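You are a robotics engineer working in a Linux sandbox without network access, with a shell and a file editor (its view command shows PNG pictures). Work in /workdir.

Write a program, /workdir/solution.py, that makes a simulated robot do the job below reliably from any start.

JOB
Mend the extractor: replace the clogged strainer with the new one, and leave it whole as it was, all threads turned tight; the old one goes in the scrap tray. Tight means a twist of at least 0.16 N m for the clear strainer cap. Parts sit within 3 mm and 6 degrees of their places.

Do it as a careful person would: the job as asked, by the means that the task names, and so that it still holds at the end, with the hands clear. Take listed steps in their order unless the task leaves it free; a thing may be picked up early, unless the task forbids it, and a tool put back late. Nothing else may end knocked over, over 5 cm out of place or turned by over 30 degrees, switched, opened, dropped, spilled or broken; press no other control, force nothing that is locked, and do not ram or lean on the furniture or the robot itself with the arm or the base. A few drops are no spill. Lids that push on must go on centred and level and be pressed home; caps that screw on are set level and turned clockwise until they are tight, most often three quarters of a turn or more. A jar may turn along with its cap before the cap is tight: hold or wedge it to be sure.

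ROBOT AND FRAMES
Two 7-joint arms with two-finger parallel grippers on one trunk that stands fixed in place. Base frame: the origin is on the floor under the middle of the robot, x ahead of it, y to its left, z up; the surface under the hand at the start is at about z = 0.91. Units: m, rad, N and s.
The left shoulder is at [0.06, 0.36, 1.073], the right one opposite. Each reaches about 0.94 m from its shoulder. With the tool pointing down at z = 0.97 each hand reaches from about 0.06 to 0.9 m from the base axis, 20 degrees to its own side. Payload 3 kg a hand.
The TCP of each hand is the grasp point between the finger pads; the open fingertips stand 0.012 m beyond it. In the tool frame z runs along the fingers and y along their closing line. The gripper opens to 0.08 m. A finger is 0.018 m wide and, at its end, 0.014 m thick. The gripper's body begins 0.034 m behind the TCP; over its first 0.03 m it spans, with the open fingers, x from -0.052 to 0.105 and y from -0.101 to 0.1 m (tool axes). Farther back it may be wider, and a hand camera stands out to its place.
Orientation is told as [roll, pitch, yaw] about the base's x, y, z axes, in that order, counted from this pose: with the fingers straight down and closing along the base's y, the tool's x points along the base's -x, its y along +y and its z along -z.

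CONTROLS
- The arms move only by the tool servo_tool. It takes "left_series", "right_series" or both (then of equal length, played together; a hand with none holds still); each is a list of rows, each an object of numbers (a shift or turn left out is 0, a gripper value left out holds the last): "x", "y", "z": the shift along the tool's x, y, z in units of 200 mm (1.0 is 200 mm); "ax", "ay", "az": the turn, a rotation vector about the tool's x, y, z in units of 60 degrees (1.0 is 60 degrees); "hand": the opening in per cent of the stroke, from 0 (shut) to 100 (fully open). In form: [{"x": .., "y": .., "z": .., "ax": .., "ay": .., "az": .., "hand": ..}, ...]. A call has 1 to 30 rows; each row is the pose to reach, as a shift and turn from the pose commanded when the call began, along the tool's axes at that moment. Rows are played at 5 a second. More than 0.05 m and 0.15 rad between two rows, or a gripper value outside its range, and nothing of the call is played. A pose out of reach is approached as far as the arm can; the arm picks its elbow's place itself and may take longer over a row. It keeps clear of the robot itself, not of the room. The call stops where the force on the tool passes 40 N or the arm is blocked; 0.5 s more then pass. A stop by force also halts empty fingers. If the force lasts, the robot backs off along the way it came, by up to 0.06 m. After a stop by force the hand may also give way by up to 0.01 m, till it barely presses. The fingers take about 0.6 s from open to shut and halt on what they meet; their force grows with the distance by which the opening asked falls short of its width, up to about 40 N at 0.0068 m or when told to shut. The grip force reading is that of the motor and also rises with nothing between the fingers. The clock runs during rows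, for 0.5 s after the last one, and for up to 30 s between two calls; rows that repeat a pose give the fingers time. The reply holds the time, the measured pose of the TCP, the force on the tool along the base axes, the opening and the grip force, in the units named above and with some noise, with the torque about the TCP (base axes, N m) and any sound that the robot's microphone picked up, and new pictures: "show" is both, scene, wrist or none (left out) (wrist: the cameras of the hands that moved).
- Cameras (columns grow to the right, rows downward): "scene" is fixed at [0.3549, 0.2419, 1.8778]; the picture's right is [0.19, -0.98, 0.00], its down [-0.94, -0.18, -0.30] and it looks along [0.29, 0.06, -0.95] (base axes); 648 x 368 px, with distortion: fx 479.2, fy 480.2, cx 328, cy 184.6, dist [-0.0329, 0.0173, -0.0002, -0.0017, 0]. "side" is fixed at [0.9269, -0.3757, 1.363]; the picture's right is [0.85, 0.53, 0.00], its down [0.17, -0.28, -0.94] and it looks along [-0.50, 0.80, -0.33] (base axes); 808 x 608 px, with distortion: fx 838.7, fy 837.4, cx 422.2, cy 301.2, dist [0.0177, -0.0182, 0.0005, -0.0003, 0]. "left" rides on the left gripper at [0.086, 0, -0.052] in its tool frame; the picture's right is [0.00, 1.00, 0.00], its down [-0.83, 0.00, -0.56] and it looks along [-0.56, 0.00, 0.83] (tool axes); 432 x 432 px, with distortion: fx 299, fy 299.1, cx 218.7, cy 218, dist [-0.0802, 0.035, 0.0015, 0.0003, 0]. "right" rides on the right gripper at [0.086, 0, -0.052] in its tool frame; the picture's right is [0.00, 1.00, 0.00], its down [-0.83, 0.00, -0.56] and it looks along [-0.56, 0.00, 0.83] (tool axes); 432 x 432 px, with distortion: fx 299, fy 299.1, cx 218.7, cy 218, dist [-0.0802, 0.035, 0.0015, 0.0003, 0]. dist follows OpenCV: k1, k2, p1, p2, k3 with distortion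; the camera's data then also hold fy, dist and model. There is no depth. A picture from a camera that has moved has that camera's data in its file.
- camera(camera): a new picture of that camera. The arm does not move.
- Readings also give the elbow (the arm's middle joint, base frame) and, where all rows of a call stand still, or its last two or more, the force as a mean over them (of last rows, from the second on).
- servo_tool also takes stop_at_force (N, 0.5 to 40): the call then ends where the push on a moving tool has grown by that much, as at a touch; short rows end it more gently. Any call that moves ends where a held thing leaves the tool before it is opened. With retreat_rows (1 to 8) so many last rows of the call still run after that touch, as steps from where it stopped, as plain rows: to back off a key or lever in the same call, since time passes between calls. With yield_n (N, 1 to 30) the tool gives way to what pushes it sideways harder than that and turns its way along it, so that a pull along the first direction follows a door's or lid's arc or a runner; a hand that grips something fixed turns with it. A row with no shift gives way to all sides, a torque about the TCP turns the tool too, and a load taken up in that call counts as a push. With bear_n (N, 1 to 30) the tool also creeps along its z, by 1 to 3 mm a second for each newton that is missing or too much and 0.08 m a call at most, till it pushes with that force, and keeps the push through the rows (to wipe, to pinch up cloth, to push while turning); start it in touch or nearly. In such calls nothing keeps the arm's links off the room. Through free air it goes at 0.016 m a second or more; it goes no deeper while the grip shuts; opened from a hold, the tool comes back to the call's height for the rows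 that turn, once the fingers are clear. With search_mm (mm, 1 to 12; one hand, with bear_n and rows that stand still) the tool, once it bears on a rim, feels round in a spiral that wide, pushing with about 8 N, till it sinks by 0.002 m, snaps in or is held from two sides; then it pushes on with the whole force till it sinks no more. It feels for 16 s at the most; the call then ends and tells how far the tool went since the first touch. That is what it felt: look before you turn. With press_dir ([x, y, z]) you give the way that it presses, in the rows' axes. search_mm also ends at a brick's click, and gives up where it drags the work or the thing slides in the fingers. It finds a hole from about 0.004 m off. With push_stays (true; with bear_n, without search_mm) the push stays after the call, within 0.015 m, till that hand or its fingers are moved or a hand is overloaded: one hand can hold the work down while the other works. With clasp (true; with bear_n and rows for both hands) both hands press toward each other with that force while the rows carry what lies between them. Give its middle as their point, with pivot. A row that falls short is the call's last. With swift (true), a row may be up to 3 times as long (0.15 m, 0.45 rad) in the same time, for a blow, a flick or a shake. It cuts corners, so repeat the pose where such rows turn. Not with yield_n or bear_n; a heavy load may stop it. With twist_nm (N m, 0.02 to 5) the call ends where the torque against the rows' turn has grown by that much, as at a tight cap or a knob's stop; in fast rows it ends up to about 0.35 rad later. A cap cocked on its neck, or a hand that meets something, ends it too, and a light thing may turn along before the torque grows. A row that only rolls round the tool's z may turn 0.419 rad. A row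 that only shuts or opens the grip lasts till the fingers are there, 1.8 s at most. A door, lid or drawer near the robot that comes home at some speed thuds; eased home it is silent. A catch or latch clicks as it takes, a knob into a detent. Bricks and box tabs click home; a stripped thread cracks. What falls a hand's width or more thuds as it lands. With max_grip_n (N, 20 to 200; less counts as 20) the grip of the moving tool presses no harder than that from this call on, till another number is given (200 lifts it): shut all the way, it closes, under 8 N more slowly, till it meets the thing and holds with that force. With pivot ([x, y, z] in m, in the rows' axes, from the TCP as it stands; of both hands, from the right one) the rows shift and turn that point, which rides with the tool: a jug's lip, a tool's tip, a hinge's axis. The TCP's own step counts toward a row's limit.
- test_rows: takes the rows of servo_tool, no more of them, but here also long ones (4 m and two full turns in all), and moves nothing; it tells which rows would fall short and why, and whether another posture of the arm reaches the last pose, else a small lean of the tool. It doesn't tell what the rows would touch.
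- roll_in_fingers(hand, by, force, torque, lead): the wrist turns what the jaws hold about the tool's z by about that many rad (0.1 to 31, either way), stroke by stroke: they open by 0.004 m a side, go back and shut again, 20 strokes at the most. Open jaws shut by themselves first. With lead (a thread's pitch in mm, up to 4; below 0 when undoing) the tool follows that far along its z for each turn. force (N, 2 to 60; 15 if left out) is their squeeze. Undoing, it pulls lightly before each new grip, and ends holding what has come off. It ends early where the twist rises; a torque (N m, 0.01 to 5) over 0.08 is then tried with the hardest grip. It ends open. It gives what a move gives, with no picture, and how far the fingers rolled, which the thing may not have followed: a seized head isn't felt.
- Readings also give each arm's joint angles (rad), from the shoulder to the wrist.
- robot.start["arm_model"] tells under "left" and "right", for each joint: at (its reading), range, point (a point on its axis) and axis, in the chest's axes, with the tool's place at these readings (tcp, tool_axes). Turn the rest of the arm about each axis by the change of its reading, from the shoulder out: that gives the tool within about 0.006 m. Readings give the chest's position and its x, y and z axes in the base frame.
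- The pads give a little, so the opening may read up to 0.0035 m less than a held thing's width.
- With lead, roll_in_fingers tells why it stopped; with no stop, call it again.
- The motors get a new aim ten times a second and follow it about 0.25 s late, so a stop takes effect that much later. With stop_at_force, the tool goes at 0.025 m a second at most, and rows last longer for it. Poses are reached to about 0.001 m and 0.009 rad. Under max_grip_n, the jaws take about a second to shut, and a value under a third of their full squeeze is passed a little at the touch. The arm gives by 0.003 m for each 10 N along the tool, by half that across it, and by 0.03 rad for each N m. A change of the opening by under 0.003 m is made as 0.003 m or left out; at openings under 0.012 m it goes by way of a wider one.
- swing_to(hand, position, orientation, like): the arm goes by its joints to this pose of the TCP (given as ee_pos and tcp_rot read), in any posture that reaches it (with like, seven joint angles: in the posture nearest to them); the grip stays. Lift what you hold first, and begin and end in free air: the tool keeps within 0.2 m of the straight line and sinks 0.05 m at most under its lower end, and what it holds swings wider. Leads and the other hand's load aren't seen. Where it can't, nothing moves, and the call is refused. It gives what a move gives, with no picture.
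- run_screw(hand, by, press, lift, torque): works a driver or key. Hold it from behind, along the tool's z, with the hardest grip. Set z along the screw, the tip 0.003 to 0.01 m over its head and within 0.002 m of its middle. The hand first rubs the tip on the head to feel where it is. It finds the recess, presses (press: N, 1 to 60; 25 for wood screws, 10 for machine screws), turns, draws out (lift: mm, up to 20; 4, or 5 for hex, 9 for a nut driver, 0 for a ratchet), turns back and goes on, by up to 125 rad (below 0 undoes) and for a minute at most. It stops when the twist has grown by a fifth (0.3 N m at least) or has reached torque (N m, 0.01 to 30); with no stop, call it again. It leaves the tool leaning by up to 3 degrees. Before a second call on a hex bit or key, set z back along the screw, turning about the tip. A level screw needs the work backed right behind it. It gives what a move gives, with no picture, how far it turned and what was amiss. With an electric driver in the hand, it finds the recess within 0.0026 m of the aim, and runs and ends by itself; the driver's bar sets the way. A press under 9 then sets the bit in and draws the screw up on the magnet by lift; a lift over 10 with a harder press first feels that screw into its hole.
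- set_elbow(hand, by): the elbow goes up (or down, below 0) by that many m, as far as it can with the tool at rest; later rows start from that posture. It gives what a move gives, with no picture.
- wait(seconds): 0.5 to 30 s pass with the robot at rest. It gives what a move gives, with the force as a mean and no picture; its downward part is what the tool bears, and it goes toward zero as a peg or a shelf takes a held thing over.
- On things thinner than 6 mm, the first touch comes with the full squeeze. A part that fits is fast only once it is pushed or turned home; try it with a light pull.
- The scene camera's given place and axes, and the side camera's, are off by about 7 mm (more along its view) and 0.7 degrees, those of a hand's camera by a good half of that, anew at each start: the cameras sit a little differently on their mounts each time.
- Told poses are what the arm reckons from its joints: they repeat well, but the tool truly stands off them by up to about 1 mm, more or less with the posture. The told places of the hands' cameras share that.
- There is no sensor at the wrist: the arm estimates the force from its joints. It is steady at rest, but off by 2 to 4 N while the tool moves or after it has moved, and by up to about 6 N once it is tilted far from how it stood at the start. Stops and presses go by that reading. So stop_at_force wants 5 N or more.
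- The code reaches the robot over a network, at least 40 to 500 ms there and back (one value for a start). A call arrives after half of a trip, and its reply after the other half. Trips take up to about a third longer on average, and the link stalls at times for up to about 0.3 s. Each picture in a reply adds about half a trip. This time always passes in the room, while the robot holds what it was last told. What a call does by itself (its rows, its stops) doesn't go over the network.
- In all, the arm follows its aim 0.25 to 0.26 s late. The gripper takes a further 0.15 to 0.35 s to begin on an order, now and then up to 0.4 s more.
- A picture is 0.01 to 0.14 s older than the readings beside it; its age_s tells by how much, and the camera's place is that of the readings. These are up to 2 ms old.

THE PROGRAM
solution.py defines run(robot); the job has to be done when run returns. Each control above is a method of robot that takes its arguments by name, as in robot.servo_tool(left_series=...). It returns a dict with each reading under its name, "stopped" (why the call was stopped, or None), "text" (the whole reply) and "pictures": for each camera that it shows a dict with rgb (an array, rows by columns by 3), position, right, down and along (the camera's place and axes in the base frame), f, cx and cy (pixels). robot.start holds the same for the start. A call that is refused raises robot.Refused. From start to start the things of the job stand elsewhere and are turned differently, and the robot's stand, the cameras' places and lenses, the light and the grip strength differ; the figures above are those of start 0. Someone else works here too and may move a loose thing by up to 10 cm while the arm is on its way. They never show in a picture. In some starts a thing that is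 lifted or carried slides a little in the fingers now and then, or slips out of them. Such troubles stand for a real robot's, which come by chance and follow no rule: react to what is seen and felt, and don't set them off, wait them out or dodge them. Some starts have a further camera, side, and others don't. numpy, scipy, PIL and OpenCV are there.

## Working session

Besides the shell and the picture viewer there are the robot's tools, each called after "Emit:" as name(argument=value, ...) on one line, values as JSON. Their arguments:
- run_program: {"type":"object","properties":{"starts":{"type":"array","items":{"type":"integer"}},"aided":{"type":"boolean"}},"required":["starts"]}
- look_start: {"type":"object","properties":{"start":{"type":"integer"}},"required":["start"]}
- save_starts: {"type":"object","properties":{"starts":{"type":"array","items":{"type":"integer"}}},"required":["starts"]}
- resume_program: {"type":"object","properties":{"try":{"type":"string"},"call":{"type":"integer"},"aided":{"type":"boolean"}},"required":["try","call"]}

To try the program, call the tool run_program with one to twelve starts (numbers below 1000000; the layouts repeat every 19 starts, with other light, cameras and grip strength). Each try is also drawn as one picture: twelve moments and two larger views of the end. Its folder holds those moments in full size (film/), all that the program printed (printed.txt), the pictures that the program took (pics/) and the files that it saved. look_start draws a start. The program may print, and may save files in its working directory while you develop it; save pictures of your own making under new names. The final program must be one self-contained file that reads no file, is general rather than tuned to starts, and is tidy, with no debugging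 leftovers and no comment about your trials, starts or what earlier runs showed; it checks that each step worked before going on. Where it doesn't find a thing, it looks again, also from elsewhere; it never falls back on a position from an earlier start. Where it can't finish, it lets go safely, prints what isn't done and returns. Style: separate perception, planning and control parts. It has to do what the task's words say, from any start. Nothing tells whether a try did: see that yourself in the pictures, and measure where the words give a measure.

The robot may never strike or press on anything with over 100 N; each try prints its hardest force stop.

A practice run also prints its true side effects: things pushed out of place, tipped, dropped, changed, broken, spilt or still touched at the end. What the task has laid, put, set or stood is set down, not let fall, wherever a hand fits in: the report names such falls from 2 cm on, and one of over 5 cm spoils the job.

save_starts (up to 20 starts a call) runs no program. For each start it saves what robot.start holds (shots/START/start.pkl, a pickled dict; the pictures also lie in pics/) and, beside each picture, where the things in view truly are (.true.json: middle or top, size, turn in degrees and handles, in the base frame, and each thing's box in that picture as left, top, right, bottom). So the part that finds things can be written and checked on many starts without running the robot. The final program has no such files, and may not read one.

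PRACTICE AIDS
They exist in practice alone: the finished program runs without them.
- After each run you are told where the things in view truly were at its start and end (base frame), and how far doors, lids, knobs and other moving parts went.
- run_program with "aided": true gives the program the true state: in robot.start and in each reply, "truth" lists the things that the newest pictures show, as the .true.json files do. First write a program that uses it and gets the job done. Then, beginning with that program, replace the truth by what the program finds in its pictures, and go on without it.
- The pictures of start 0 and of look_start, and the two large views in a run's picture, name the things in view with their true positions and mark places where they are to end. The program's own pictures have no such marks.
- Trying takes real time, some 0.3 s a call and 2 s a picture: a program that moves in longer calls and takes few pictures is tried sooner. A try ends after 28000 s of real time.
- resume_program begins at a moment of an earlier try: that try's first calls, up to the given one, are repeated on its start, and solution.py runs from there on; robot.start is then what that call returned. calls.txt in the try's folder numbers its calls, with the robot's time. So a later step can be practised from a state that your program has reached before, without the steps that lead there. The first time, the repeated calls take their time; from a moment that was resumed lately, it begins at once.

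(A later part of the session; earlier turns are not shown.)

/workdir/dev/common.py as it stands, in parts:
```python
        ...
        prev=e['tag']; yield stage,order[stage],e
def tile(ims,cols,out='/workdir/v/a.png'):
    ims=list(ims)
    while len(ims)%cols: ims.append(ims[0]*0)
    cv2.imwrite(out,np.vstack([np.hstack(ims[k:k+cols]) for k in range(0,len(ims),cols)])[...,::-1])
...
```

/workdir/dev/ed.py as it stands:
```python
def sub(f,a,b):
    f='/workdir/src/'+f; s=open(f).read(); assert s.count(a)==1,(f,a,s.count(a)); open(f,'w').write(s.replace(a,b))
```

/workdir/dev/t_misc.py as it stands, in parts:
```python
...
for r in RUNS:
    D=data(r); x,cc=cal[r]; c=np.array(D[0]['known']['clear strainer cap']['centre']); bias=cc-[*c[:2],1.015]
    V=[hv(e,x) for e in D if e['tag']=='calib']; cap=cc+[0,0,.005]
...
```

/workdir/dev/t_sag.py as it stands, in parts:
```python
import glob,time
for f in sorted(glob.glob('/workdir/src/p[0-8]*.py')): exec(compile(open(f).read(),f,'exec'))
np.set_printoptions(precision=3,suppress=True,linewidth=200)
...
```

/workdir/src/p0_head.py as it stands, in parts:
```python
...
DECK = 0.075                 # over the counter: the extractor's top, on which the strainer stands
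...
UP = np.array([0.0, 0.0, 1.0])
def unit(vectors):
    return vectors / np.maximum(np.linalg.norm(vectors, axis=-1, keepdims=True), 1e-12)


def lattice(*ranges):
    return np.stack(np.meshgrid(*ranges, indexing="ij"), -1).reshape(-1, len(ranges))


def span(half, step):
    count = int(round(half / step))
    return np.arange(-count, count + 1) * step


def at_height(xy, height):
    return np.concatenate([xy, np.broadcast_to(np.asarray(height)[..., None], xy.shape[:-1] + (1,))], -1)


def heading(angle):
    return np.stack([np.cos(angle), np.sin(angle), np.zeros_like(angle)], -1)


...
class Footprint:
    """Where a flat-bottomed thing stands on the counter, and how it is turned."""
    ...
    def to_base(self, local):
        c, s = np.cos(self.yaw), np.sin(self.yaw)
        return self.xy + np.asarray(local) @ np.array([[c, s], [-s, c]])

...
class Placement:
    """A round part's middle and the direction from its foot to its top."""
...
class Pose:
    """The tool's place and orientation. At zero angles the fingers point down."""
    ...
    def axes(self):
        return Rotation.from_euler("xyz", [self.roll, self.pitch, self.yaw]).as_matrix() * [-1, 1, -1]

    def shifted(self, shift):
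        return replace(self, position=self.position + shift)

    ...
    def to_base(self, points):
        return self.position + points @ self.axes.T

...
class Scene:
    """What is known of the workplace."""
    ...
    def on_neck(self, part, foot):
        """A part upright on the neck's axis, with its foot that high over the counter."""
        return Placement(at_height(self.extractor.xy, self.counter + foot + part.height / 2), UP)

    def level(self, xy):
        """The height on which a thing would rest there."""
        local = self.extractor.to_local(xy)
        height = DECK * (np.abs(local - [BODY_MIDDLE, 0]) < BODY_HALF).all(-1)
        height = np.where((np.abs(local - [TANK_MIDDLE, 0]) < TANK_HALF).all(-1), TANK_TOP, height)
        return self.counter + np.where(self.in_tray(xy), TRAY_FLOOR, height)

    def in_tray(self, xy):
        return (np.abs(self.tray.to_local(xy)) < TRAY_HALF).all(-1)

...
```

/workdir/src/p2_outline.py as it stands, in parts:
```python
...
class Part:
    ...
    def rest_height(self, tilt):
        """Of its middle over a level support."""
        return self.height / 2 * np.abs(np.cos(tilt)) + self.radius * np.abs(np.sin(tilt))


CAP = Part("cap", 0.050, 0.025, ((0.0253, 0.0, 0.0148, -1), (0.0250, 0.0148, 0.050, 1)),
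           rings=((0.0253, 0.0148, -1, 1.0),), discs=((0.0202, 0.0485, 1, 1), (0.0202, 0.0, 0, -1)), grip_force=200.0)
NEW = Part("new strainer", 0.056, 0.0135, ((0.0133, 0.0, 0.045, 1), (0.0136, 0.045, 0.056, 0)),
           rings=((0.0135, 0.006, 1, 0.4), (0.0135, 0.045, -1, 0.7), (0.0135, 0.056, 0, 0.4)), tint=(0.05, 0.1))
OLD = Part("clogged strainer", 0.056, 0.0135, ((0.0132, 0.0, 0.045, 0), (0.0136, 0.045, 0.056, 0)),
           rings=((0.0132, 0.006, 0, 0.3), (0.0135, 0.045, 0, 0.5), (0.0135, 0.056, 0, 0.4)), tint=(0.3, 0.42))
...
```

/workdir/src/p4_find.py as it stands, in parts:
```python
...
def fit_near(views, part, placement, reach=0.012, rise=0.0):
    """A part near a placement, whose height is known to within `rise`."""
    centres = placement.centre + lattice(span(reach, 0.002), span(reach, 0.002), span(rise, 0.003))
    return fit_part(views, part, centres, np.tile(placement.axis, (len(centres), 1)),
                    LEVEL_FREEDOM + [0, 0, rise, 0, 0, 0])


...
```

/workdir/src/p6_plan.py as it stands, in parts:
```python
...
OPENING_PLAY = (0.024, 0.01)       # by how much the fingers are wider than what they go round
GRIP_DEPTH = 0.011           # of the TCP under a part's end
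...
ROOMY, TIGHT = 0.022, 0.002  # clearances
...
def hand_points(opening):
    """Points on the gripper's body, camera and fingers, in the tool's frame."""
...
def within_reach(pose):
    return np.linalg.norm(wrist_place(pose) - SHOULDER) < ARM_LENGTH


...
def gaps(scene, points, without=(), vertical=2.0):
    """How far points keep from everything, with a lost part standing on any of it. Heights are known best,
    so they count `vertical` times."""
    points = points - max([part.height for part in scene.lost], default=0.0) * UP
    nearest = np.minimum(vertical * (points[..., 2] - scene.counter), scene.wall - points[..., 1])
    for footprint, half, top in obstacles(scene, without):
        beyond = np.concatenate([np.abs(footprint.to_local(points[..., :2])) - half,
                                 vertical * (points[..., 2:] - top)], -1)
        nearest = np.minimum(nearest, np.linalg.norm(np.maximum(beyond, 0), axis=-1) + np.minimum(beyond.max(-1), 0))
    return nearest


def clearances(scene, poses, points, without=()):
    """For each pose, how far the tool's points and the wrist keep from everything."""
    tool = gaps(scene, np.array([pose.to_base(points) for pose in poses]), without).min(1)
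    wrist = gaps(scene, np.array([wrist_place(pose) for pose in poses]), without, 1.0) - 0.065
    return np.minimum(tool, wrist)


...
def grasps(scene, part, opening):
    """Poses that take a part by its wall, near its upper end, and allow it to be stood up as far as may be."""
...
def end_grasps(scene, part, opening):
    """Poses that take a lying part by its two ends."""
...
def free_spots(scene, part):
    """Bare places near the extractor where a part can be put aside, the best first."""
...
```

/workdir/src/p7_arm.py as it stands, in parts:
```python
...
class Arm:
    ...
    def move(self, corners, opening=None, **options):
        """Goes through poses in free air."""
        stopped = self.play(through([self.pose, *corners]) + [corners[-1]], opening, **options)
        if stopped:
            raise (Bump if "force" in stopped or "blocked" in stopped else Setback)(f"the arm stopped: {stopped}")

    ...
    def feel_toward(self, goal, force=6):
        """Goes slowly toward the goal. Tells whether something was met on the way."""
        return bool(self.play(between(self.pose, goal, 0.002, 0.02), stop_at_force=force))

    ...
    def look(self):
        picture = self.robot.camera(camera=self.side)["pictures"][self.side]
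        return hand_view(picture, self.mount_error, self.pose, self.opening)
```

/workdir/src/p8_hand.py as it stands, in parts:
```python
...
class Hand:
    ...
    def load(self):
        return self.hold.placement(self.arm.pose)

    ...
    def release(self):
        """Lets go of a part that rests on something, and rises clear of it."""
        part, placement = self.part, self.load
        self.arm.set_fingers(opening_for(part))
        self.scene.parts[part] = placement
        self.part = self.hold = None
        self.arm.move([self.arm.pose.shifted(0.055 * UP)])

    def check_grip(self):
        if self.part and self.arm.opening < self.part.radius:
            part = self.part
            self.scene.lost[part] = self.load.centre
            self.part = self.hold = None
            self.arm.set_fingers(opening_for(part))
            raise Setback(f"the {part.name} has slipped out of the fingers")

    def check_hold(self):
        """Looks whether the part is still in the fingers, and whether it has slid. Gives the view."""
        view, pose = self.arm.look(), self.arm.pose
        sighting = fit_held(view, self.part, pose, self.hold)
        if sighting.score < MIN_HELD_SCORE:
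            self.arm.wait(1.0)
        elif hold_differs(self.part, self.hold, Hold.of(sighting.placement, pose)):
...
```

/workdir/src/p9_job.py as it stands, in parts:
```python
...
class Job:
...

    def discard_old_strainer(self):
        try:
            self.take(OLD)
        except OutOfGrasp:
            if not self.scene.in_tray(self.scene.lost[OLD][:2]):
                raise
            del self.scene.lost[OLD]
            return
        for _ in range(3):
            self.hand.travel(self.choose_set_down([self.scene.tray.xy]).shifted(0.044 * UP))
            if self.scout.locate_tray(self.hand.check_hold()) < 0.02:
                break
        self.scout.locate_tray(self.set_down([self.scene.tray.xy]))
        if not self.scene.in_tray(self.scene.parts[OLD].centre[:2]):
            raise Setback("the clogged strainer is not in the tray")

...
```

```bash
cd /workdir; python3 - <<'E'
import sys; sys.path.insert(0,'dev')
from ed import sub
sub('p8_hand.py','''        self.scene.parts[part] = placement
        self.part = self.hold = None
        self.arm.move([self.arm.pose.shifted(0.055 * UP)])
''','''        self.scene.parts[part] = placement
        self.part = self.hold = None
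        if abs(placement.axis[2]) > 0.7:
            self.strip_off(part)
        self.arm.move([self.arm.pose.shifted(0.055 * UP)])

    def strip_off(self, part):
        """Frees a standing part that has clung to an opening finger, by pushing the finger down along it."""
        for _ in range(3):
            pose, placement = self.arm.pose, self.scene.parts[part]
            sighting = fit_near([self.arm.look()], part, placement, reach=0.016)
            drag = (sighting.placement.centre - pose.position) @ pose.axes[:, 1]
            if not sighting.likely or abs(drag) < 0.008:
                return
            self.arm.feel_toward(pose.shifted(-0.016 * UP), force=35)
            self.arm.move([pose.shifted(drag * pose.axes[:, 1])])
            self.scene.parts[part] = sighting.placement
''')
E
cat > dev/t_cover.py <<'E'
import glob,time,json,sys
for f in sorted(glob.glob('/workdir/src/p[0-8]*.py')): exec(compile(open(f).read(),f,'exec'))
for f in sys.argv[1:]: exec(open(f).read())
np.set_printoptions(precision=3,suppress=True,linewidth=200)
def layout(s):
    T={}
    for f in glob.glob(f'/workdir/shots/{s}/pics/*.true.json'):
        for it in json.load(open(f))['things']: T[it['name']]=it
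    if not all(k in T for k in ('clear strainer cap','scrap','strainer')): return None
    n=np.array(T['clear strainer cap']['centre'][:2]); t=T['scrap']
    sc=Scene(.91,n[1]+.168,Footprint(n,np.pi/2),Footprint(np.array(t['top'][:2]),np.radians(t['yaw'])))
    xy=lattice(np.arange(n[0]-.2,n[0]+.22,.004),np.arange(n[1]-.45,n[1]+.158,.004)); sc.bare=(xy,np.minimum(xy[:,0]-n[0]+.2,n[1]+.158-xy[:,1]))
    return sc,np.array(T['strainer']['centre'])
L=[l for l in map(layout,range(19)) if l]
rng=np.random.default_rng(0); res=[]
for i in range(400):
    sc,new=L[i%len(L)]; sc=replace(sc,parts={}); part=(CAP,NEW)[i%2]; n=sc.extractor.xy
    sc.parts={OLD:Placement(at_height(sc.tray.xy,.942),UP)}
    if part is NEW: sc.parts[CAP]=Placement(at_height(free_spots(replace(sc,parts={NEW:Placement(new,UP)}),CAP)[0],.935),UP)
    else: sc.parts[NEW]=sc.on_neck(NEW,DECK)
    while True:
        xy=n+rng.normal(size=2)*[.1,.09]+[-.04,-.03]; ax=heading(np.array(rng.uniform(0,6.28))) if rng.random()<.8 else UP*rng.choice([1,-1])
        p=Placement(at_height(xy,sc.level(xy)+part.rest_height(np.arccos(ax[2]))),ax)
        if xy[0]<n[0]-.195 or xy[0]>n[0]+.2 or xy[1]>n[1]+.13 or sc.level(xy)>.92: continue
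        b=unit(np.cross(ax,[.001,0,1])); c=np.cross(ax,b)
        pts=np.array([p.centre+h*part.height*ax+part.radius*(np.cos(a)*b+np.sin(a)*c) for h in (-.5,-.25,0,.25,.5) for a in np.arange(16)*np.pi/8])
        if gaps(sc,pts+[0,0,.0005]).min()>0: break
    sc.parts[part]=p
    side=any(grasps(sc,part,part.width+pl) for pl in OPENING_PLAY)
    end=not side and abs(ax[2])<.5 and any(end_grasps(sc,part,part.height+pl) for pl in OPENING_PLAY)
    res.append((i%2,abs(ax[2])<.5,sc.in_tray(xy),side,end,*(xy-n),p.azimuth,n[0]))
R=np.array(res,float); np.save('/workdir/dev/cover.npy',R)
for k,nm in enumerate(('cap','new')):
    for ly in (1,0):
        for tr in (0,1):
            m=(R[:,0]==k)&(R[:,1]==ly)&(R[:,2]==tr)
            if m.sum(): print(nm,'lying' if ly else 'standing','tray' if tr else 'counter',m.sum(),'side %.2f end %.2f none %.2f'%(R[m,3].mean(),R[m,4].mean(),1-R[m,3].mean()-R[m,4].mean()))
im=np.full((800,900,3),255,np.uint8); P=lambda x,y:(int(450+x*2000),int(330-y*2000))
cv2.rectangle(im,P(-.06,-.042),P(.06,.128),(150,120,0),2)
for r in R:
    col=(0,160,0) if r[3] else (255,0,0) if r[4] else (0,0,255); d=.012*np.array([np.cos(r[7]),np.sin(r[7])])*r[1]
    cv2.line(im,P(*(r[5:7]-d)),P(*(r[5:7]+d)),col,5 if r[0]==0 else 2)
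cv2.imwrite('/workdir/v/a.png',im)
E
time python3 dev/t_cover.py
```

```text
cap lying counter 155 side 0.52 end 0.28 none 0.20
cap standing counter 45 side 1.00 end 0.00 none 0.00
new lying counter 163 side 0.42 end 0.11 none 0.47
new standing counter 35 side 0.86 end 0.00 none 0.14
new standing tray 2 side 1.00 end 0.00 none 0.00
real	1m36.662s
user	1m31.174s
sys	0m2.815s
```

View /workdir/v/a.png

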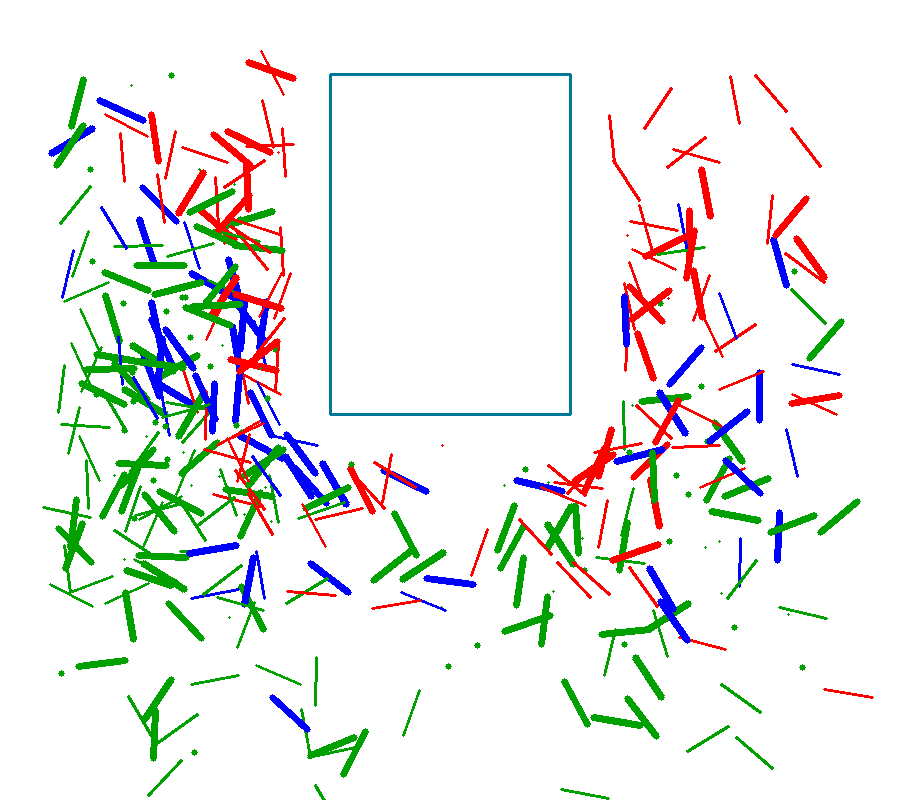

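```bash
cd /workdir; python3 - <<'E'
s=open('dev/t_cover.py').read()
head=s[:s.index("    side=any(")]
head=head.replace("res=[]","CASES=[]")+"    CASES.append((sc,part))\nimport pickle\npickle.dump([(sc.wall,sc.extractor.xy,sc.tray.xy,sc.tray.yaw,{k.name:(v.centre,v.axis) for k,v in sc.parts.items()},part.name) for sc,part in CASES],open('/workdir/dev/cases.pkl','wb'))\n"
open('dev/t_cases.py','w').write(head)
E
python3 dev/t_cases.py
cat > dev/t_opts.py <<'E'
import glob,time,pickle,sys
for f in sorted(glob.glob('/workdir/src/p[0-8]*.py')): exec(compile(open(f).read(),f,'exec'))
PN={p.name:p for p in (CAP,NEW,OLD)}
C=[(Scene(.91,w,Footprint(n,np.pi/2),Footprint(t,ty),{PN[k]:Placement(*v) for k,v in P.items()}),PN[nm]) for w,n,t,ty,P,nm in pickle.load(open('/workdir/dev/cases.pkl','rb'))]
C=[(s,p) for s,p in C if abs(s.parts[p].axis[2])<.5]
def ok(sc,part,poses,opening):
    poses=[p for p in poses if within_reach(p) and within_reach(p.shifted(.08*UP))]
    return bool(poses) and clearances(sc,poses,hand_points(opening),[part]).max()>TIGHT
def cover(sc,part,along=(1,),skews=(0,),lo=-3.2,hi=1.9,wall=0,ups=(.004,),eskews=(0,)):
    sc=replace(sc,wall=sc.wall+wall); pl=sc.parts[part]
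    for sk in skews:
        w=part.width/np.cos(sk)+.018*abs(np.tan(sk))+.01
        if w>.08: continue
        pts=[pl.centre+a*(part.height/2-GRIP_DEPTH)*pl.axis+u*UP for a in (along if sk==0 else [x for x in along if abs(x)<.6]) for u in ups]
        if ok(sc,part,[Pose(q,y,p) for q in pts for y in pl.azimuth+sk+np.pi*np.arange(-2,2) if lo<=y<=hi for p in span(1.2,.1)],w): return 1
    for sk in eskews:
        w=part.height/np.cos(sk)+.018*abs(np.tan(sk))+.01
        if ok(sc,part,[Pose(pl.centre+(part.radius-.008)*UP,y,p) for y in pl.azimuth+sk+np.pi*np.arange(-2.5,2) if lo<=y<=hi for p in span(1.,.1)],w): return 1
    return 0
def touch(sc,part,lo=-3.2,hi=1.9,wall=0):
    sc=replace(sc,wall=sc.wall+wall); pl=sc.parts[part]; poses=[]
    for y,p in lattice(np.arange(lo,hi,.3),span(.9,.3)):
        q=Pose(np.zeros(3),y,p); poses.append(q.shifted(pl.centre+part.radius*UP-q.to_base(np.array([0,0,.012]))))
    return ok(sc,part,poses,0.)
A=(1,.5,0,-.5,-1)
for name,f in [('now',cover),('along',lambda s,p:cover(s,p,A)),('along+yaw',lambda s,p:cover(s,p,A,lo=-3.5,hi=2.1)),
   ('along+yaw+wall',lambda s,p:cover(s,p,A,lo=-3.5,hi=2.1,wall=.02)),('along+yaw+up',lambda s,p:cover(s,p,A,lo=-3.5,hi=2.1,ups=(.004,.008))),
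   ('along+yaw+skew.3',lambda s,p:cover(s,p,A,(0,.3,-.3),lo=-3.5,hi=2.1)),
   ('along+yaw+skew.6',lambda s,p:cover(s,p,A,(0,.3,-.3,.6,-.6),lo=-3.5,hi=2.1)),
   ('along+yaw+skew.8+e',lambda s,p:cover(s,p,A,(0,.3,-.3,.55,-.55,.8,-.8),lo=-3.5,hi=2.1,eskews=(0,.25,-.25))),('touch',touch)]:
    r=np.array([(p is NEW,f(s,p),s.parts[p].centre[0]<s.extractor.xy[0]+.03) for s,p in C],float)
    print('%-20s'%name,*['%s %s %.2f'%(nm,fr,r[(r[:,0]==k)&(r[:,2]==j),1].mean()) for k,nm in enumerate(('cap','new')) for j,fr in ((1,'front'),(0,'back'))])
E
time python3 dev/t_opts.py
```

```text
now                  cap front 0.87 cap back 0.66 new front 0.63 new back 0.34
along                cap front 0.91 cap back 0.68 new front 0.67 new back 0.48
along+yaw            cap front 0.91 cap back 0.72 new front 0.67 new back 0.55
along+yaw+wall       cap front 0.93 cap back 0.74 new front 0.68 new back 0.55
along+yaw+up         cap front 0.91 cap back 0.75 new front 0.68 new back 0.57
along+yaw+skew.3     cap front 0.94 cap back 0.79 new front 0.73 new back 0.62
along+yaw+skew.6     cap front 0.94 cap back 0.79 new front 0.79 new back 0.64
along+yaw+skew.8+e   cap front 0.95 cap back 0.89 new front 0.84 new back 0.68
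touch                cap front 0.98 cap back 0.98 new front 0.93 new back 0.71
real	5m7.999s
user	4m55.488s
sys	0m12.141s
```

```bash
cd /workdir; ls; wc -l src/*.py; cat build.py
```

```text
build.py
dev
mont.py
mont2.py
mt.py
pics
runs
shots
solution.py
src
start0
summ.py
v
  183 src/p0_head.py
   73 src/p1_view.py
  156 src/p2_outline.py
  122 src/p3_scene.py
  159 src/p4_find.py
   66 src/p5_calibrate.py
  307 src/p6_plan.py
  115 src/p7_arm.py
  215 src/p8_hand.py
  319 src/p9_job.py
 1715 total
import glob,sys
s='\n\n'.join(open(f).read().strip('\n')+'\n' for f in sorted(glob.glob('/workdir/src/p*.py')))
for extra in sys.argv[1:]: s+='\n\n'+open(extra).read()
open('/workdir/solution.py','w').write(s); compile(s,'solution.py','exec'); print(len(s.split('\n')),'lines; longest',max(map(len,s.split('\n'))))
```

```bash
cd /workdir; cat src/p6_plan.py src/p7_arm.py
```

```text
# ---------------------------------------------------------------------------------------------------------
# Planning
# ---------------------------------------------------------------------------------------------------------

SHOULDER = np.array([0.06, 0.36, 1.073])
ARM_LENGTH = 0.70            # shoulder to wrist
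CAMERA_PLACE = np.array([0.086, 0.0, -0.052])
CAMERA_LOOK = np.array([-0.56, 0.0, 0.83])
YAWS = np.arange(-3.2, 1.91, 0.1)
EASY_YAW = 0.2
MAX_PITCH = 1.25
FULL_OPENING = 0.08
OPENING_PLAY = (0.024, 0.01)       # by how much the fingers are wider than what they go round
GRIP_DEPTH = 0.011           # of the TCP under a part's end
APPROACH = 0.034             # the last stretch of a descent, which is made by touch
TRAVEL_HEIGHT = 0.06         # of the fingers over the counter
CARRY_HEIGHT = 0.02          # of a load over the counter
SLIDE = 0.012                # how far a load may have slid out of the fingers unseen
ROOMY, TIGHT = 0.022, 0.002  # clearances
CALIBRATION_POSES = (        # from the counter under the neck
    Pose(np.array([0.0, 0.0, 0.22]), -1.3), Pose(np.array([-0.01, -0.01, 0.19]), -0.6),
    Pose(np.array([-0.03, -0.05, 0.25]), 0.0, -0.15, 0.3), Pose(np.array([0.02, 0.0, 0.21]), 0.0, 0.35),
    Pose(np.array([0.0, -0.01, 0.24]), 0.9), Pose(np.array([0.0, 0.0, 0.22]), 1.84),
    Pose(np.array([0.0, 0.0, 0.175]), 1.3))
OVERVIEWS = ((-0.06, -0.13, 0.0, 0.2), (0.02, -0.22, 0.0, 0.1), (-0.09, 0.03, 1.2, 0.2), (0.17, 0.0, 0.8, -0.1),
             (-0.03, -0.42, -0.6, 0.1), (0.2, -0.25, 0.0, -0.1))          # aim from the neck, yaw, pitch
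SCOUTING_POSES = (Pose(np.array([0.40, 0.33, 1.25]), 0.2, 0.1), Pose(np.array([0.28, 0.33, 1.27]), 0.3, 0.35),
                  Pose(np.array([0.50, 0.25, 1.22]), 0.6), Pose(np.array([0.40, 0.10, 1.25])))
RIGHT_HAND_ASIDE = Pose(np.array([0.38, -0.25, 1.25]))


def opening_for(part):
    return part.width + OPENING_PLAY[0]


def hand_points(opening):
    """Points on the gripper's body, camera and fingers, in the tool's frame."""
    palm = lattice(span(0.033, 0.0165), span(0.102, 0.0146), [-0.034, -0.1])
    camera = lattice(np.linspace(-0.054, 0.107, 12), span(0.025, 0.025), [-0.036, -0.08])
    finger = np.vstack([lattice(span(0.009, 0.009), [0, 0.007, 0.014], [0.012, -0.008]),
                        lattice([-0.011, 0.011], [0.008, 0.028], [-0.025])]) + [0, opening / 2, 0]
    return np.vstack([palm, camera, finger, finger * [1, -1, 1]])


def load_points(part, hold):
    """Points round both ends of a held part, in the tool's frame, with room for it to slide."""
    axis, across = np.array([[np.sin(hold.lean), 0, -np.cos(hold.lean)], [np.cos(hold.lean), 0, np.sin(hold.lean)]])
    angles, ends = lattice(np.arange(8) * np.pi / 4, [-0.5, 0.5]).T[..., None]
    rim = np.cos(angles) * across + np.sin(angles) * [0, 1, 0]
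    points = [hold.x, 0, hold.z] + ends * part.height * axis + part.radius * rim
    return np.vstack([points, points + [0, 0, SLIDE]])


def wrist_place(pose):
    """The wrist's joint stands behind the tool and off its axis, toward the shoulder."""
    along = pose.axes[:, 2]
    behind = pose.position - 0.21 * along
    inward = unit((SHOULDER - behind) * [1, 1, 0])
    return behind + 0.088 * unit(inward - (inward @ along) * (along - UP) / (1 - along[2]))


def within_reach(pose):
    return np.linalg.norm(wrist_place(pose) - SHOULDER) < ARM_LENGTH


def obstacles(scene, without):
    """Boxes as footprint, half sizes and top."""
    def box(frame, middle, half, height):
        return Footprint(frame.to_base(middle), frame.yaw), np.array(half), scene.counter + height

    if scene.extractor:
        yield box(scene.extractor, [BODY_MIDDLE, 0], BODY_HALF, DECK)
        yield box(scene.extractor, [TANK_MIDDLE, 0], TANK_HALF, TANK_TOP)
        yield box(scene.extractor, [0, 0], [0.022, 0.022], NECK_TOP)
    if scene.tray:
        yield box(scene.tray, [0, 0], TRAY_HALF, TRAY_FLOOR)
        for side in (1, -1):
            yield box(scene.tray, [side * (TRAY_HALF[0] - 0.003), 0], [0.003, TRAY_HALF[1]], TRAY_RIM)
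            yield box(scene.tray, [0, side * (TRAY_HALF[1] - 0.003)], [TRAY_HALF[0], 0.003], TRAY_RIM)
    for part, placement in scene.parts.items():
        if part not in without:
            half = [part.rest_height(placement.tilt + np.pi / 2), part.radius]
            yield (Footprint(placement.centre[:2], placement.azimuth), np.array(half),
                   placement.centre[2] + part.rest_height(placement.tilt))


def gaps(scene, points, without=(), vertical=2.0):
    """How far points keep from everything, with a lost part standing on any of it. Heights are known best,
    so they count `vertical` times."""
    points = points - max([part.height for part in scene.lost], default=0.0) * UP
    nearest = np.minimum(vertical * (points[..., 2] - scene.counter), scene.wall - points[..., 1])
    for footprint, half, top in obstacles(scene, without):
        beyond = np.concatenate([np.abs(footprint.to_local(points[..., :2])) - half,
                                 vertical * (points[..., 2:] - top)], -1)
        nearest = np.minimum(nearest, np.linalg.norm(np.maximum(beyond, 0), axis=-1) + np.minimum(beyond.max(-1), 0))
    return nearest


def clearances(scene, poses, points, without=()):
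    """For each pose, how far the tool's points and the wrist keep from everything."""
    tool = gaps(scene, np.array([pose.to_base(points) for pose in poses]), without).min(1)
    wrist = gaps(scene, np.array([wrist_place(pose) for pose in poses]), without, 1.0) - 0.065
    return np.minimum(tool, wrist)


def ranked(scene, poses, costs, points, without=()):
    """The clear poses within reach that differ from one another, the cheapest and roomiest first."""
    usable = [i for i, pose in enumerate(poses) if within_reach(pose) and within_reach(pose.shifted(0.08 * UP))]
    if not usable:
        return []
    room = clearances(scene, [poses[i] for i in usable], points, without)
    chosen = []
    for k in np.argsort(np.array(costs)[usable] + 2 * np.maximum(0.008 - room, 0) - np.minimum(room, ROOMY)):
        pose = poses[usable[k]]
        novel = all(abs(pose.yaw - other.yaw) + abs(pose.pitch - other.pitch) > 0.29 for other in chosen)
        if novel and room[k] > TIGHT:
            chosen.append(pose)
    return chosen


def between(start, goal, step, turn):
    """Even steps from one pose to another, without the first."""
    angle = np.linalg.norm([goal.yaw - start.yaw, goal.pitch - start.pitch, goal.roll - start.roll])
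    count = int(max(1, np.ceil(np.linalg.norm(goal.position - start.position) / step), np.ceil(angle / turn)))
    return [start.toward(goal, (i + 1) / count) for i in range(count)]


def through(corners, step=0.03, turn=0.11):
    return [pose for start, goal in zip(corners, corners[1:]) for pose in between(start, goal, step, turn)]


def orbit(pose, xy, angle, turn):
    """Poses that follow the cap's thread about a vertical axis; a positive angle undoes it."""
    count = int(np.ceil(abs(angle) / turn))
    return [replace(pose, yaw=pose.yaw + done, position=at_height(Footprint(xy, done).to_base(pose.position[:2] - xy),
                                                                  pose.position[2] + THREAD_LEAD * done))
            for done in angle * np.arange(1, count + 1) / count]


def level_for(scene, pose, points, height):
    """The tool's level at which the lowest of its points is that high over the counter."""
    return scene.counter + height - (points @ pose.axes[2]).min()


def route(scene, start, goal, points):
    """Corners of a way up, across and down, as low as is roomy and, if need be, bent away from the wall."""
    def raised(pose, rise):
        return pose.at_level(max(pose.position[2], level_for(scene, pose, points, TRAVEL_HEIGHT + rise)))

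    best, best_room = None, -np.inf
    for rise, dodge in sorted(lattice(np.arange(0, 0.22, 0.01), [0, 0.05, 0.11]).tolist(), key=sum):
        across = [raised(start, rise), raised(goal, rise)]
        if dodge:
            across[1:1] = [pose.shifted([0, -dodge, 0]) for pose in across]
        room = clearances(scene, across[:1] + through(across, 0.012, 0.15), points).min()
        if room > best_room + 0.001:
            best, best_room = across, room
        if room >= ROOMY:
            break
    return [start] + best + [goal]


def sagged(scene, corners, points):
    """A route brought down until a load just clears what it passes, so that it never has far to fall."""
    def lowest(pose):
        levels = np.r_[level_for(scene, pose, points, CARRY_HEIGHT):pose.position[2]:0.01, pose.position[2]]
        cramped = clearances(scene, [pose.at_level(level) for level in levels], points) < ROOMY
        return levels[np.flatnonzero(np.r_[True, cramped[:-1] | cramped[-1]]).max()]

    across = corners[1:2] + through(corners[1:-1], 0.012, 0.11)
    needed = np.r_[corners[0].position[2], ndimage.maximum_filter1d([lowest(pose) for pose in across], 3),
                   corners[-1].position[2]]
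    levels = np.minimum(np.maximum.accumulate(needed), np.maximum.accumulate(needed[::-1])[::-1])
    return [pose.at_level(level) for pose, level in zip(across + corners[-1:], levels[1:])]


def viewpoint(target, distance, yaw, pitch):
    """The pose from which the hand's camera looks at a target."""
    pose = Pose(np.zeros(3), yaw, pitch)
    return pose.shifted(target - pose.to_base(CAMERA_PLACE + distance * CAMERA_LOOK))


def overview_poses(scene):
    """Clear poses within reach that together show the counter round the extractor."""
    poses = []
    for x, y, yaw, pitch in OVERVIEWS:
        target = at_height(scene.extractor.xy + [x, y], scene.counter)
        options = [viewpoint(target, distance, yaw, pitch) for distance in (0.42, 0.37, 0.32)]
        poses += [pose for pose, room in zip(options, clearances(scene, options, hand_points(FULL_OPENING)))
                  if room > ROOMY and within_reach(pose)][:1]
    return poses


def viewpoints_round(scene, target):
    """Three clear poses that look at a target from different sides."""
    poses = [viewpoint(target, distance, yaw, pitch)
             for distance, yaw, pitch in lattice([0.2, 0.26, 0.34], np.arange(-1.8, 1.81, 0.3), [0.2, 0, -0.25, -0.5])]
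    room = clearances(scene, poses, hand_points(FULL_OPENING))
    poses = [pose for pose, gap in zip(poses, room) if gap > ROOMY and within_reach(pose)]
    chosen = []

    def merit(pose):
        eye = pose.to_base(CAMERA_PLACE) - target
        apart = min([angle_between(unit(eye), unit(other.to_base(CAMERA_PLACE) - target)) for other in chosen] + [0.8])
        return apart - 2 * np.linalg.norm(eye) - 0.3 * abs(pose.pitch) - 0.02 * abs(pose.yaw - EASY_YAW)

    while poses and len(chosen) < 3:
        chosen.append(max(poses, key=merit))
    return sorted(chosen, key=lambda pose: pose.yaw)


def stances(part):
    """Tilts in which a part can be set down, each with its cost; a slightly tilted one rocks back upright."""
    rocking = 0.4 * np.arctan2(part.radius, part.height / 2)
    price = 0.0 if part is OLD else 0.3
    return ((0.0, 0.0), (rocking, 0.03), (-rocking, 0.03), (np.pi / 2, price), (-np.pi / 2, price), (np.pi, 2 * price))


def settled(scene, part, placement):
    """How a part comes to rest that is let go like this."""
    if abs(placement.axis[2]) > 0.7:
        axis = np.sign(placement.axis[2]) * UP
        xy = (placement.centre - placement.axis * axis[2] * part.height / 2)[:2]
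    else:
        axis, xy = heading(placement.azimuth), placement.centre[:2]
    return Placement(at_height(xy, scene.level(xy) + part.rest_height(np.arccos(axis[2]))), axis)


def set_down_cost(part, hold):
    """The cost of the best stance that this hold allows on a bare counter."""
    costs = [1.0]
    for tilt, cost in stances(part):
        pose = hold.pose_for(part.rest_height(tilt) * UP, 0.0, tilt)
        if abs(pose.pitch) < MAX_PITCH and pose.to_base(hand_points(opening_for(part)))[:, 2].min() > 0.004:
            costs.append(cost + 0.02 * abs(pose.pitch))
    return min(costs)


def grasps(scene, part, opening):
    """Poses that take a part by its wall, near its upper end, and allow it to be stood up as far as may be."""
    placement = scene.parts[part]
    end = 1 if placement.tilt < 2.2 else -1
    point = placement.centre + end * (part.height / 2 - GRIP_DEPTH) * placement.axis
    if np.sin(placement.tilt) < 0.12:
        families = [YAWS]
    else:
        yaws = placement.azimuth + np.pi * np.arange(-2, 2)
        families = [[yaw] for yaw in yaws if YAWS[0] <= yaw <= YAWS[-1]]
        point = point + 0.004 * np.sin(placement.tilt) * UP
    poses, costs = [], []
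    for yaws in families:
        for pitch in span(1.2, 0.1):
            cost = set_down_cost(part, Hold.of(placement, Pose(point, yaws[0], pitch))) + 0.03 * abs(pitch)
            poses += [Pose(point, yaw, pitch) for yaw in yaws]
            costs += [cost + 0.002 * abs(yaw - EASY_YAW) for yaw in yaws]
    return ranked(scene, poses, costs, hand_points(opening), without=[part])


def end_grasps(scene, part, opening):
    """Poses that take a lying part by its two ends."""
    placement = scene.parts[part]
    point = placement.centre + (part.radius - 0.008) * UP
    yaws = placement.azimuth + np.pi * np.arange(-2.5, 2)
    poses = [Pose(point, yaw, pitch) for yaw in yaws if YAWS[0] <= yaw <= YAWS[-1] for pitch in span(1.0, 0.1)]
    return ranked(scene, poses, [0.03 * abs(pose.pitch) for pose in poses], hand_points(opening), without=[part])


def clear_poses(scene, part, grasp):
    """Poses that leave a lying part, taken by its ends in this pose, where the fingers get round its wall."""
    now, poses, costs = scene.parts[part], [], []
    for (rank, xy), turn in product(enumerate(free_spots(scene, part)), span(1.6, 0.8)):
        then = Placement(at_height(xy, scene.counter + part.radius), heading(now.azimuth + turn))
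        if YAWS[0] <= grasp.yaw + turn <= YAWS[-1]:
            ways = grasps(replace(scene, parts={**scene.parts, part: then}), part, opening_for(part))
            onward = min((set_down_cost(part, Hold.of(then, way)) for way in ways), default=2.0)
            poses.append(replace(grasp.shifted(then.centre - now.centre), yaw=grasp.yaw + turn))
            costs.append(onward + 0.003 * (rank + abs(turn)))
    return ranked(scene, poses, costs, hand_points(FULL_OPENING), without=[part])


def set_down_poses(scene, part, hold, spots):
    """Poses that leave a held part at rest on one of the spots; lying, it is turned to be easily taken again."""
    poses, costs = [], []
    for (rank, xy), (tilt, cost) in product(enumerate(spots), stances(part)):
        centre = at_height(xy, scene.level(xy) + part.rest_height(tilt))
        pitch = wrapped(hold.lean + tilt)
        if abs(pitch) < MAX_PITCH:
            poses += [hold.pose_for(centre, yaw, tilt) for yaw in YAWS]
            costs += list(cost + 0.003 * rank + 0.03 * abs(pitch) + 0.002 * abs(YAWS - (1.5 if tilt > 1 else EASY_YAW)))
    return ranked(scene, poses, costs, hand_points(opening_for(part)))


def free_spots(scene, part):
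    """Bare places near the extractor where a part can be put aside, the best first."""
    xy, bare = scene.bare
    room = np.minimum(bare, gaps(scene, at_height(xy, scene.counter + 0.02), vertical=10.0))
    for other in scene.parts.values():
        room = np.minimum(room, np.linalg.norm(xy - other.centre[:2], axis=1) - 0.03)
    room = np.where(scene.in_tray(xy), 0, room)
    stretch = np.linalg.norm(xy - SHOULDER[:2], axis=1)
    costs = (np.linalg.norm(xy - scene.extractor.xy, axis=1) - 6 * np.minimum(room, 0.07)
             + 3 * np.maximum(stretch - 0.68, 0))
    left, spots = [i for i in np.argsort(costs) if room[i] > part.radius + 0.012], []
    while len(left) and len(spots) < 8:
        spots.append(xy[left[0]])
        left = np.array(left)[np.linalg.norm(xy[left] - spots[-1], axis=1) > 0.05]
    return spots
# ---------------------------------------------------------------------------------------------------------
# Control
# ---------------------------------------------------------------------------------------------------------

ROWS_PER_CALL = 26


class Setback(Exception):
    """Something went wrong that is worth another try."""
    weight = 1


class Missing(Setback):
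    """A whole search has not found a thing."""
    weight = 4


class Bump(Setback):
    """The arm has met something where the way was thought to be free."""
    weight = 2


class OutOfGrasp(Setback):
    """The fingers can't get round a part."""


class Arm:
    """One arm, moved by poses in the base frame."""

    def __init__(self, robot, side):
        self.robot, self.side = robot, side
        self.readings = robot.start
        self.mount_error = None

    def reading(self, name):
        return np.array(self.readings[f"{self.side}_{name}"], float)

    @property
    def pose(self):
        roll, pitch, yaw = self.reading("tcp_rot")
        return Pose(self.reading("ee_pos"), yaw - 2 * np.pi if yaw > 2.5 else yaw, pitch, roll)

    @property
    def opening(self):
        return float(self.reading("gripper_width"))

    def series(self, poses, opening=None):
        here, rows = self.pose, []
        for pose in poses:
            shift = (pose.position - here.position) @ here.axes / 0.2
            turn = Rotation.from_matrix(here.axes.T @ pose.axes).as_rotvec() / (np.pi / 3)
            rows.append(dict(zip(("x", "y", "z", "ax", "ay", "az"), np.r_[shift, turn].tolist())))
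            if opening is not None:
                rows[-1]["hand"] = 100 * min(opening / FULL_OPENING, 1.0)
        return {f"{self.side}_series": rows}

    def play(self, poses, opening=None, **options):
        """Plays poses as rows. Gives why the arm stopped early, or None."""
        count = int(np.ceil(len(poses) / ROWS_PER_CALL))
        for rows in np.array_split(np.arange(len(poses)), count):
            if rows[0] and np.linalg.norm(poses[rows[0] - 1].position - self.pose.position) > 0.015:
                return "the way is out of reach"
            try:
                self.readings = self.robot.servo_tool(**self.series([poses[i] for i in rows], opening), **options)
            except self.robot.Refused as refusal:
                return str(refusal)
            if self.readings["stopped"]:
                return self.readings["stopped"]
        return None

    def move(self, corners, opening=None, **options):
        """Goes through poses in free air."""
        stopped = self.play(through([self.pose, *corners]) + [corners[-1]], opening, **options)
        if stopped:
            raise (Bump if "force" in stopped or "blocked" in stopped else Setback)(f"the arm stopped: {stopped}")

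    def settle(self, goal):
        """Takes up what a move to the goal has left over."""
        for _ in range(2):
            if not self.is_at(goal, 0.0003, 0.004):
                self.move([goal])
        if not self.is_at(goal, 0.003, 0.04):
            raise Setback("a pose is out of reach")

    def is_at(self, goal, distance, angle):
        here = self.pose
        return (np.linalg.norm(goal.position - here.position) < distance
                and Rotation.from_matrix(here.axes.T @ goal.axes).magnitude() < angle)

    def feel_toward(self, goal, force=6):
        """Goes slowly toward the goal. Tells whether something was met on the way."""
        return bool(self.play(between(self.pose, goal, 0.002, 0.02), stop_at_force=force))

    def reaches(self, corners):
        try:
            reply = self.robot.test_rows(**self.series(through([self.pose, *corners], 0.2, 0.6)))
        except self.robot.Refused:
            return False
        return "every row is in reach" in reply["text"]

    def mind_elbow(self):
        """Brings the elbow back up when the upper arm has wound round, lest it swing out to the wall."""
        if abs(self.reading("joint angles")[2]) > 0.6:
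            with suppress(self.robot.Refused):
                self.readings = self.robot.set_elbow(hand=self.side, by=0.1)

    def set_fingers(self, opening, **options):
        self.play([self.pose] * 3, opening, **options)

    def wait(self, seconds):
        self.readings = self.robot.wait(seconds=seconds)

    def look(self):
        picture = self.robot.camera(camera=self.side)["pictures"][self.side]
        return hand_view(picture, self.mount_error, self.pose, self.opening)
```

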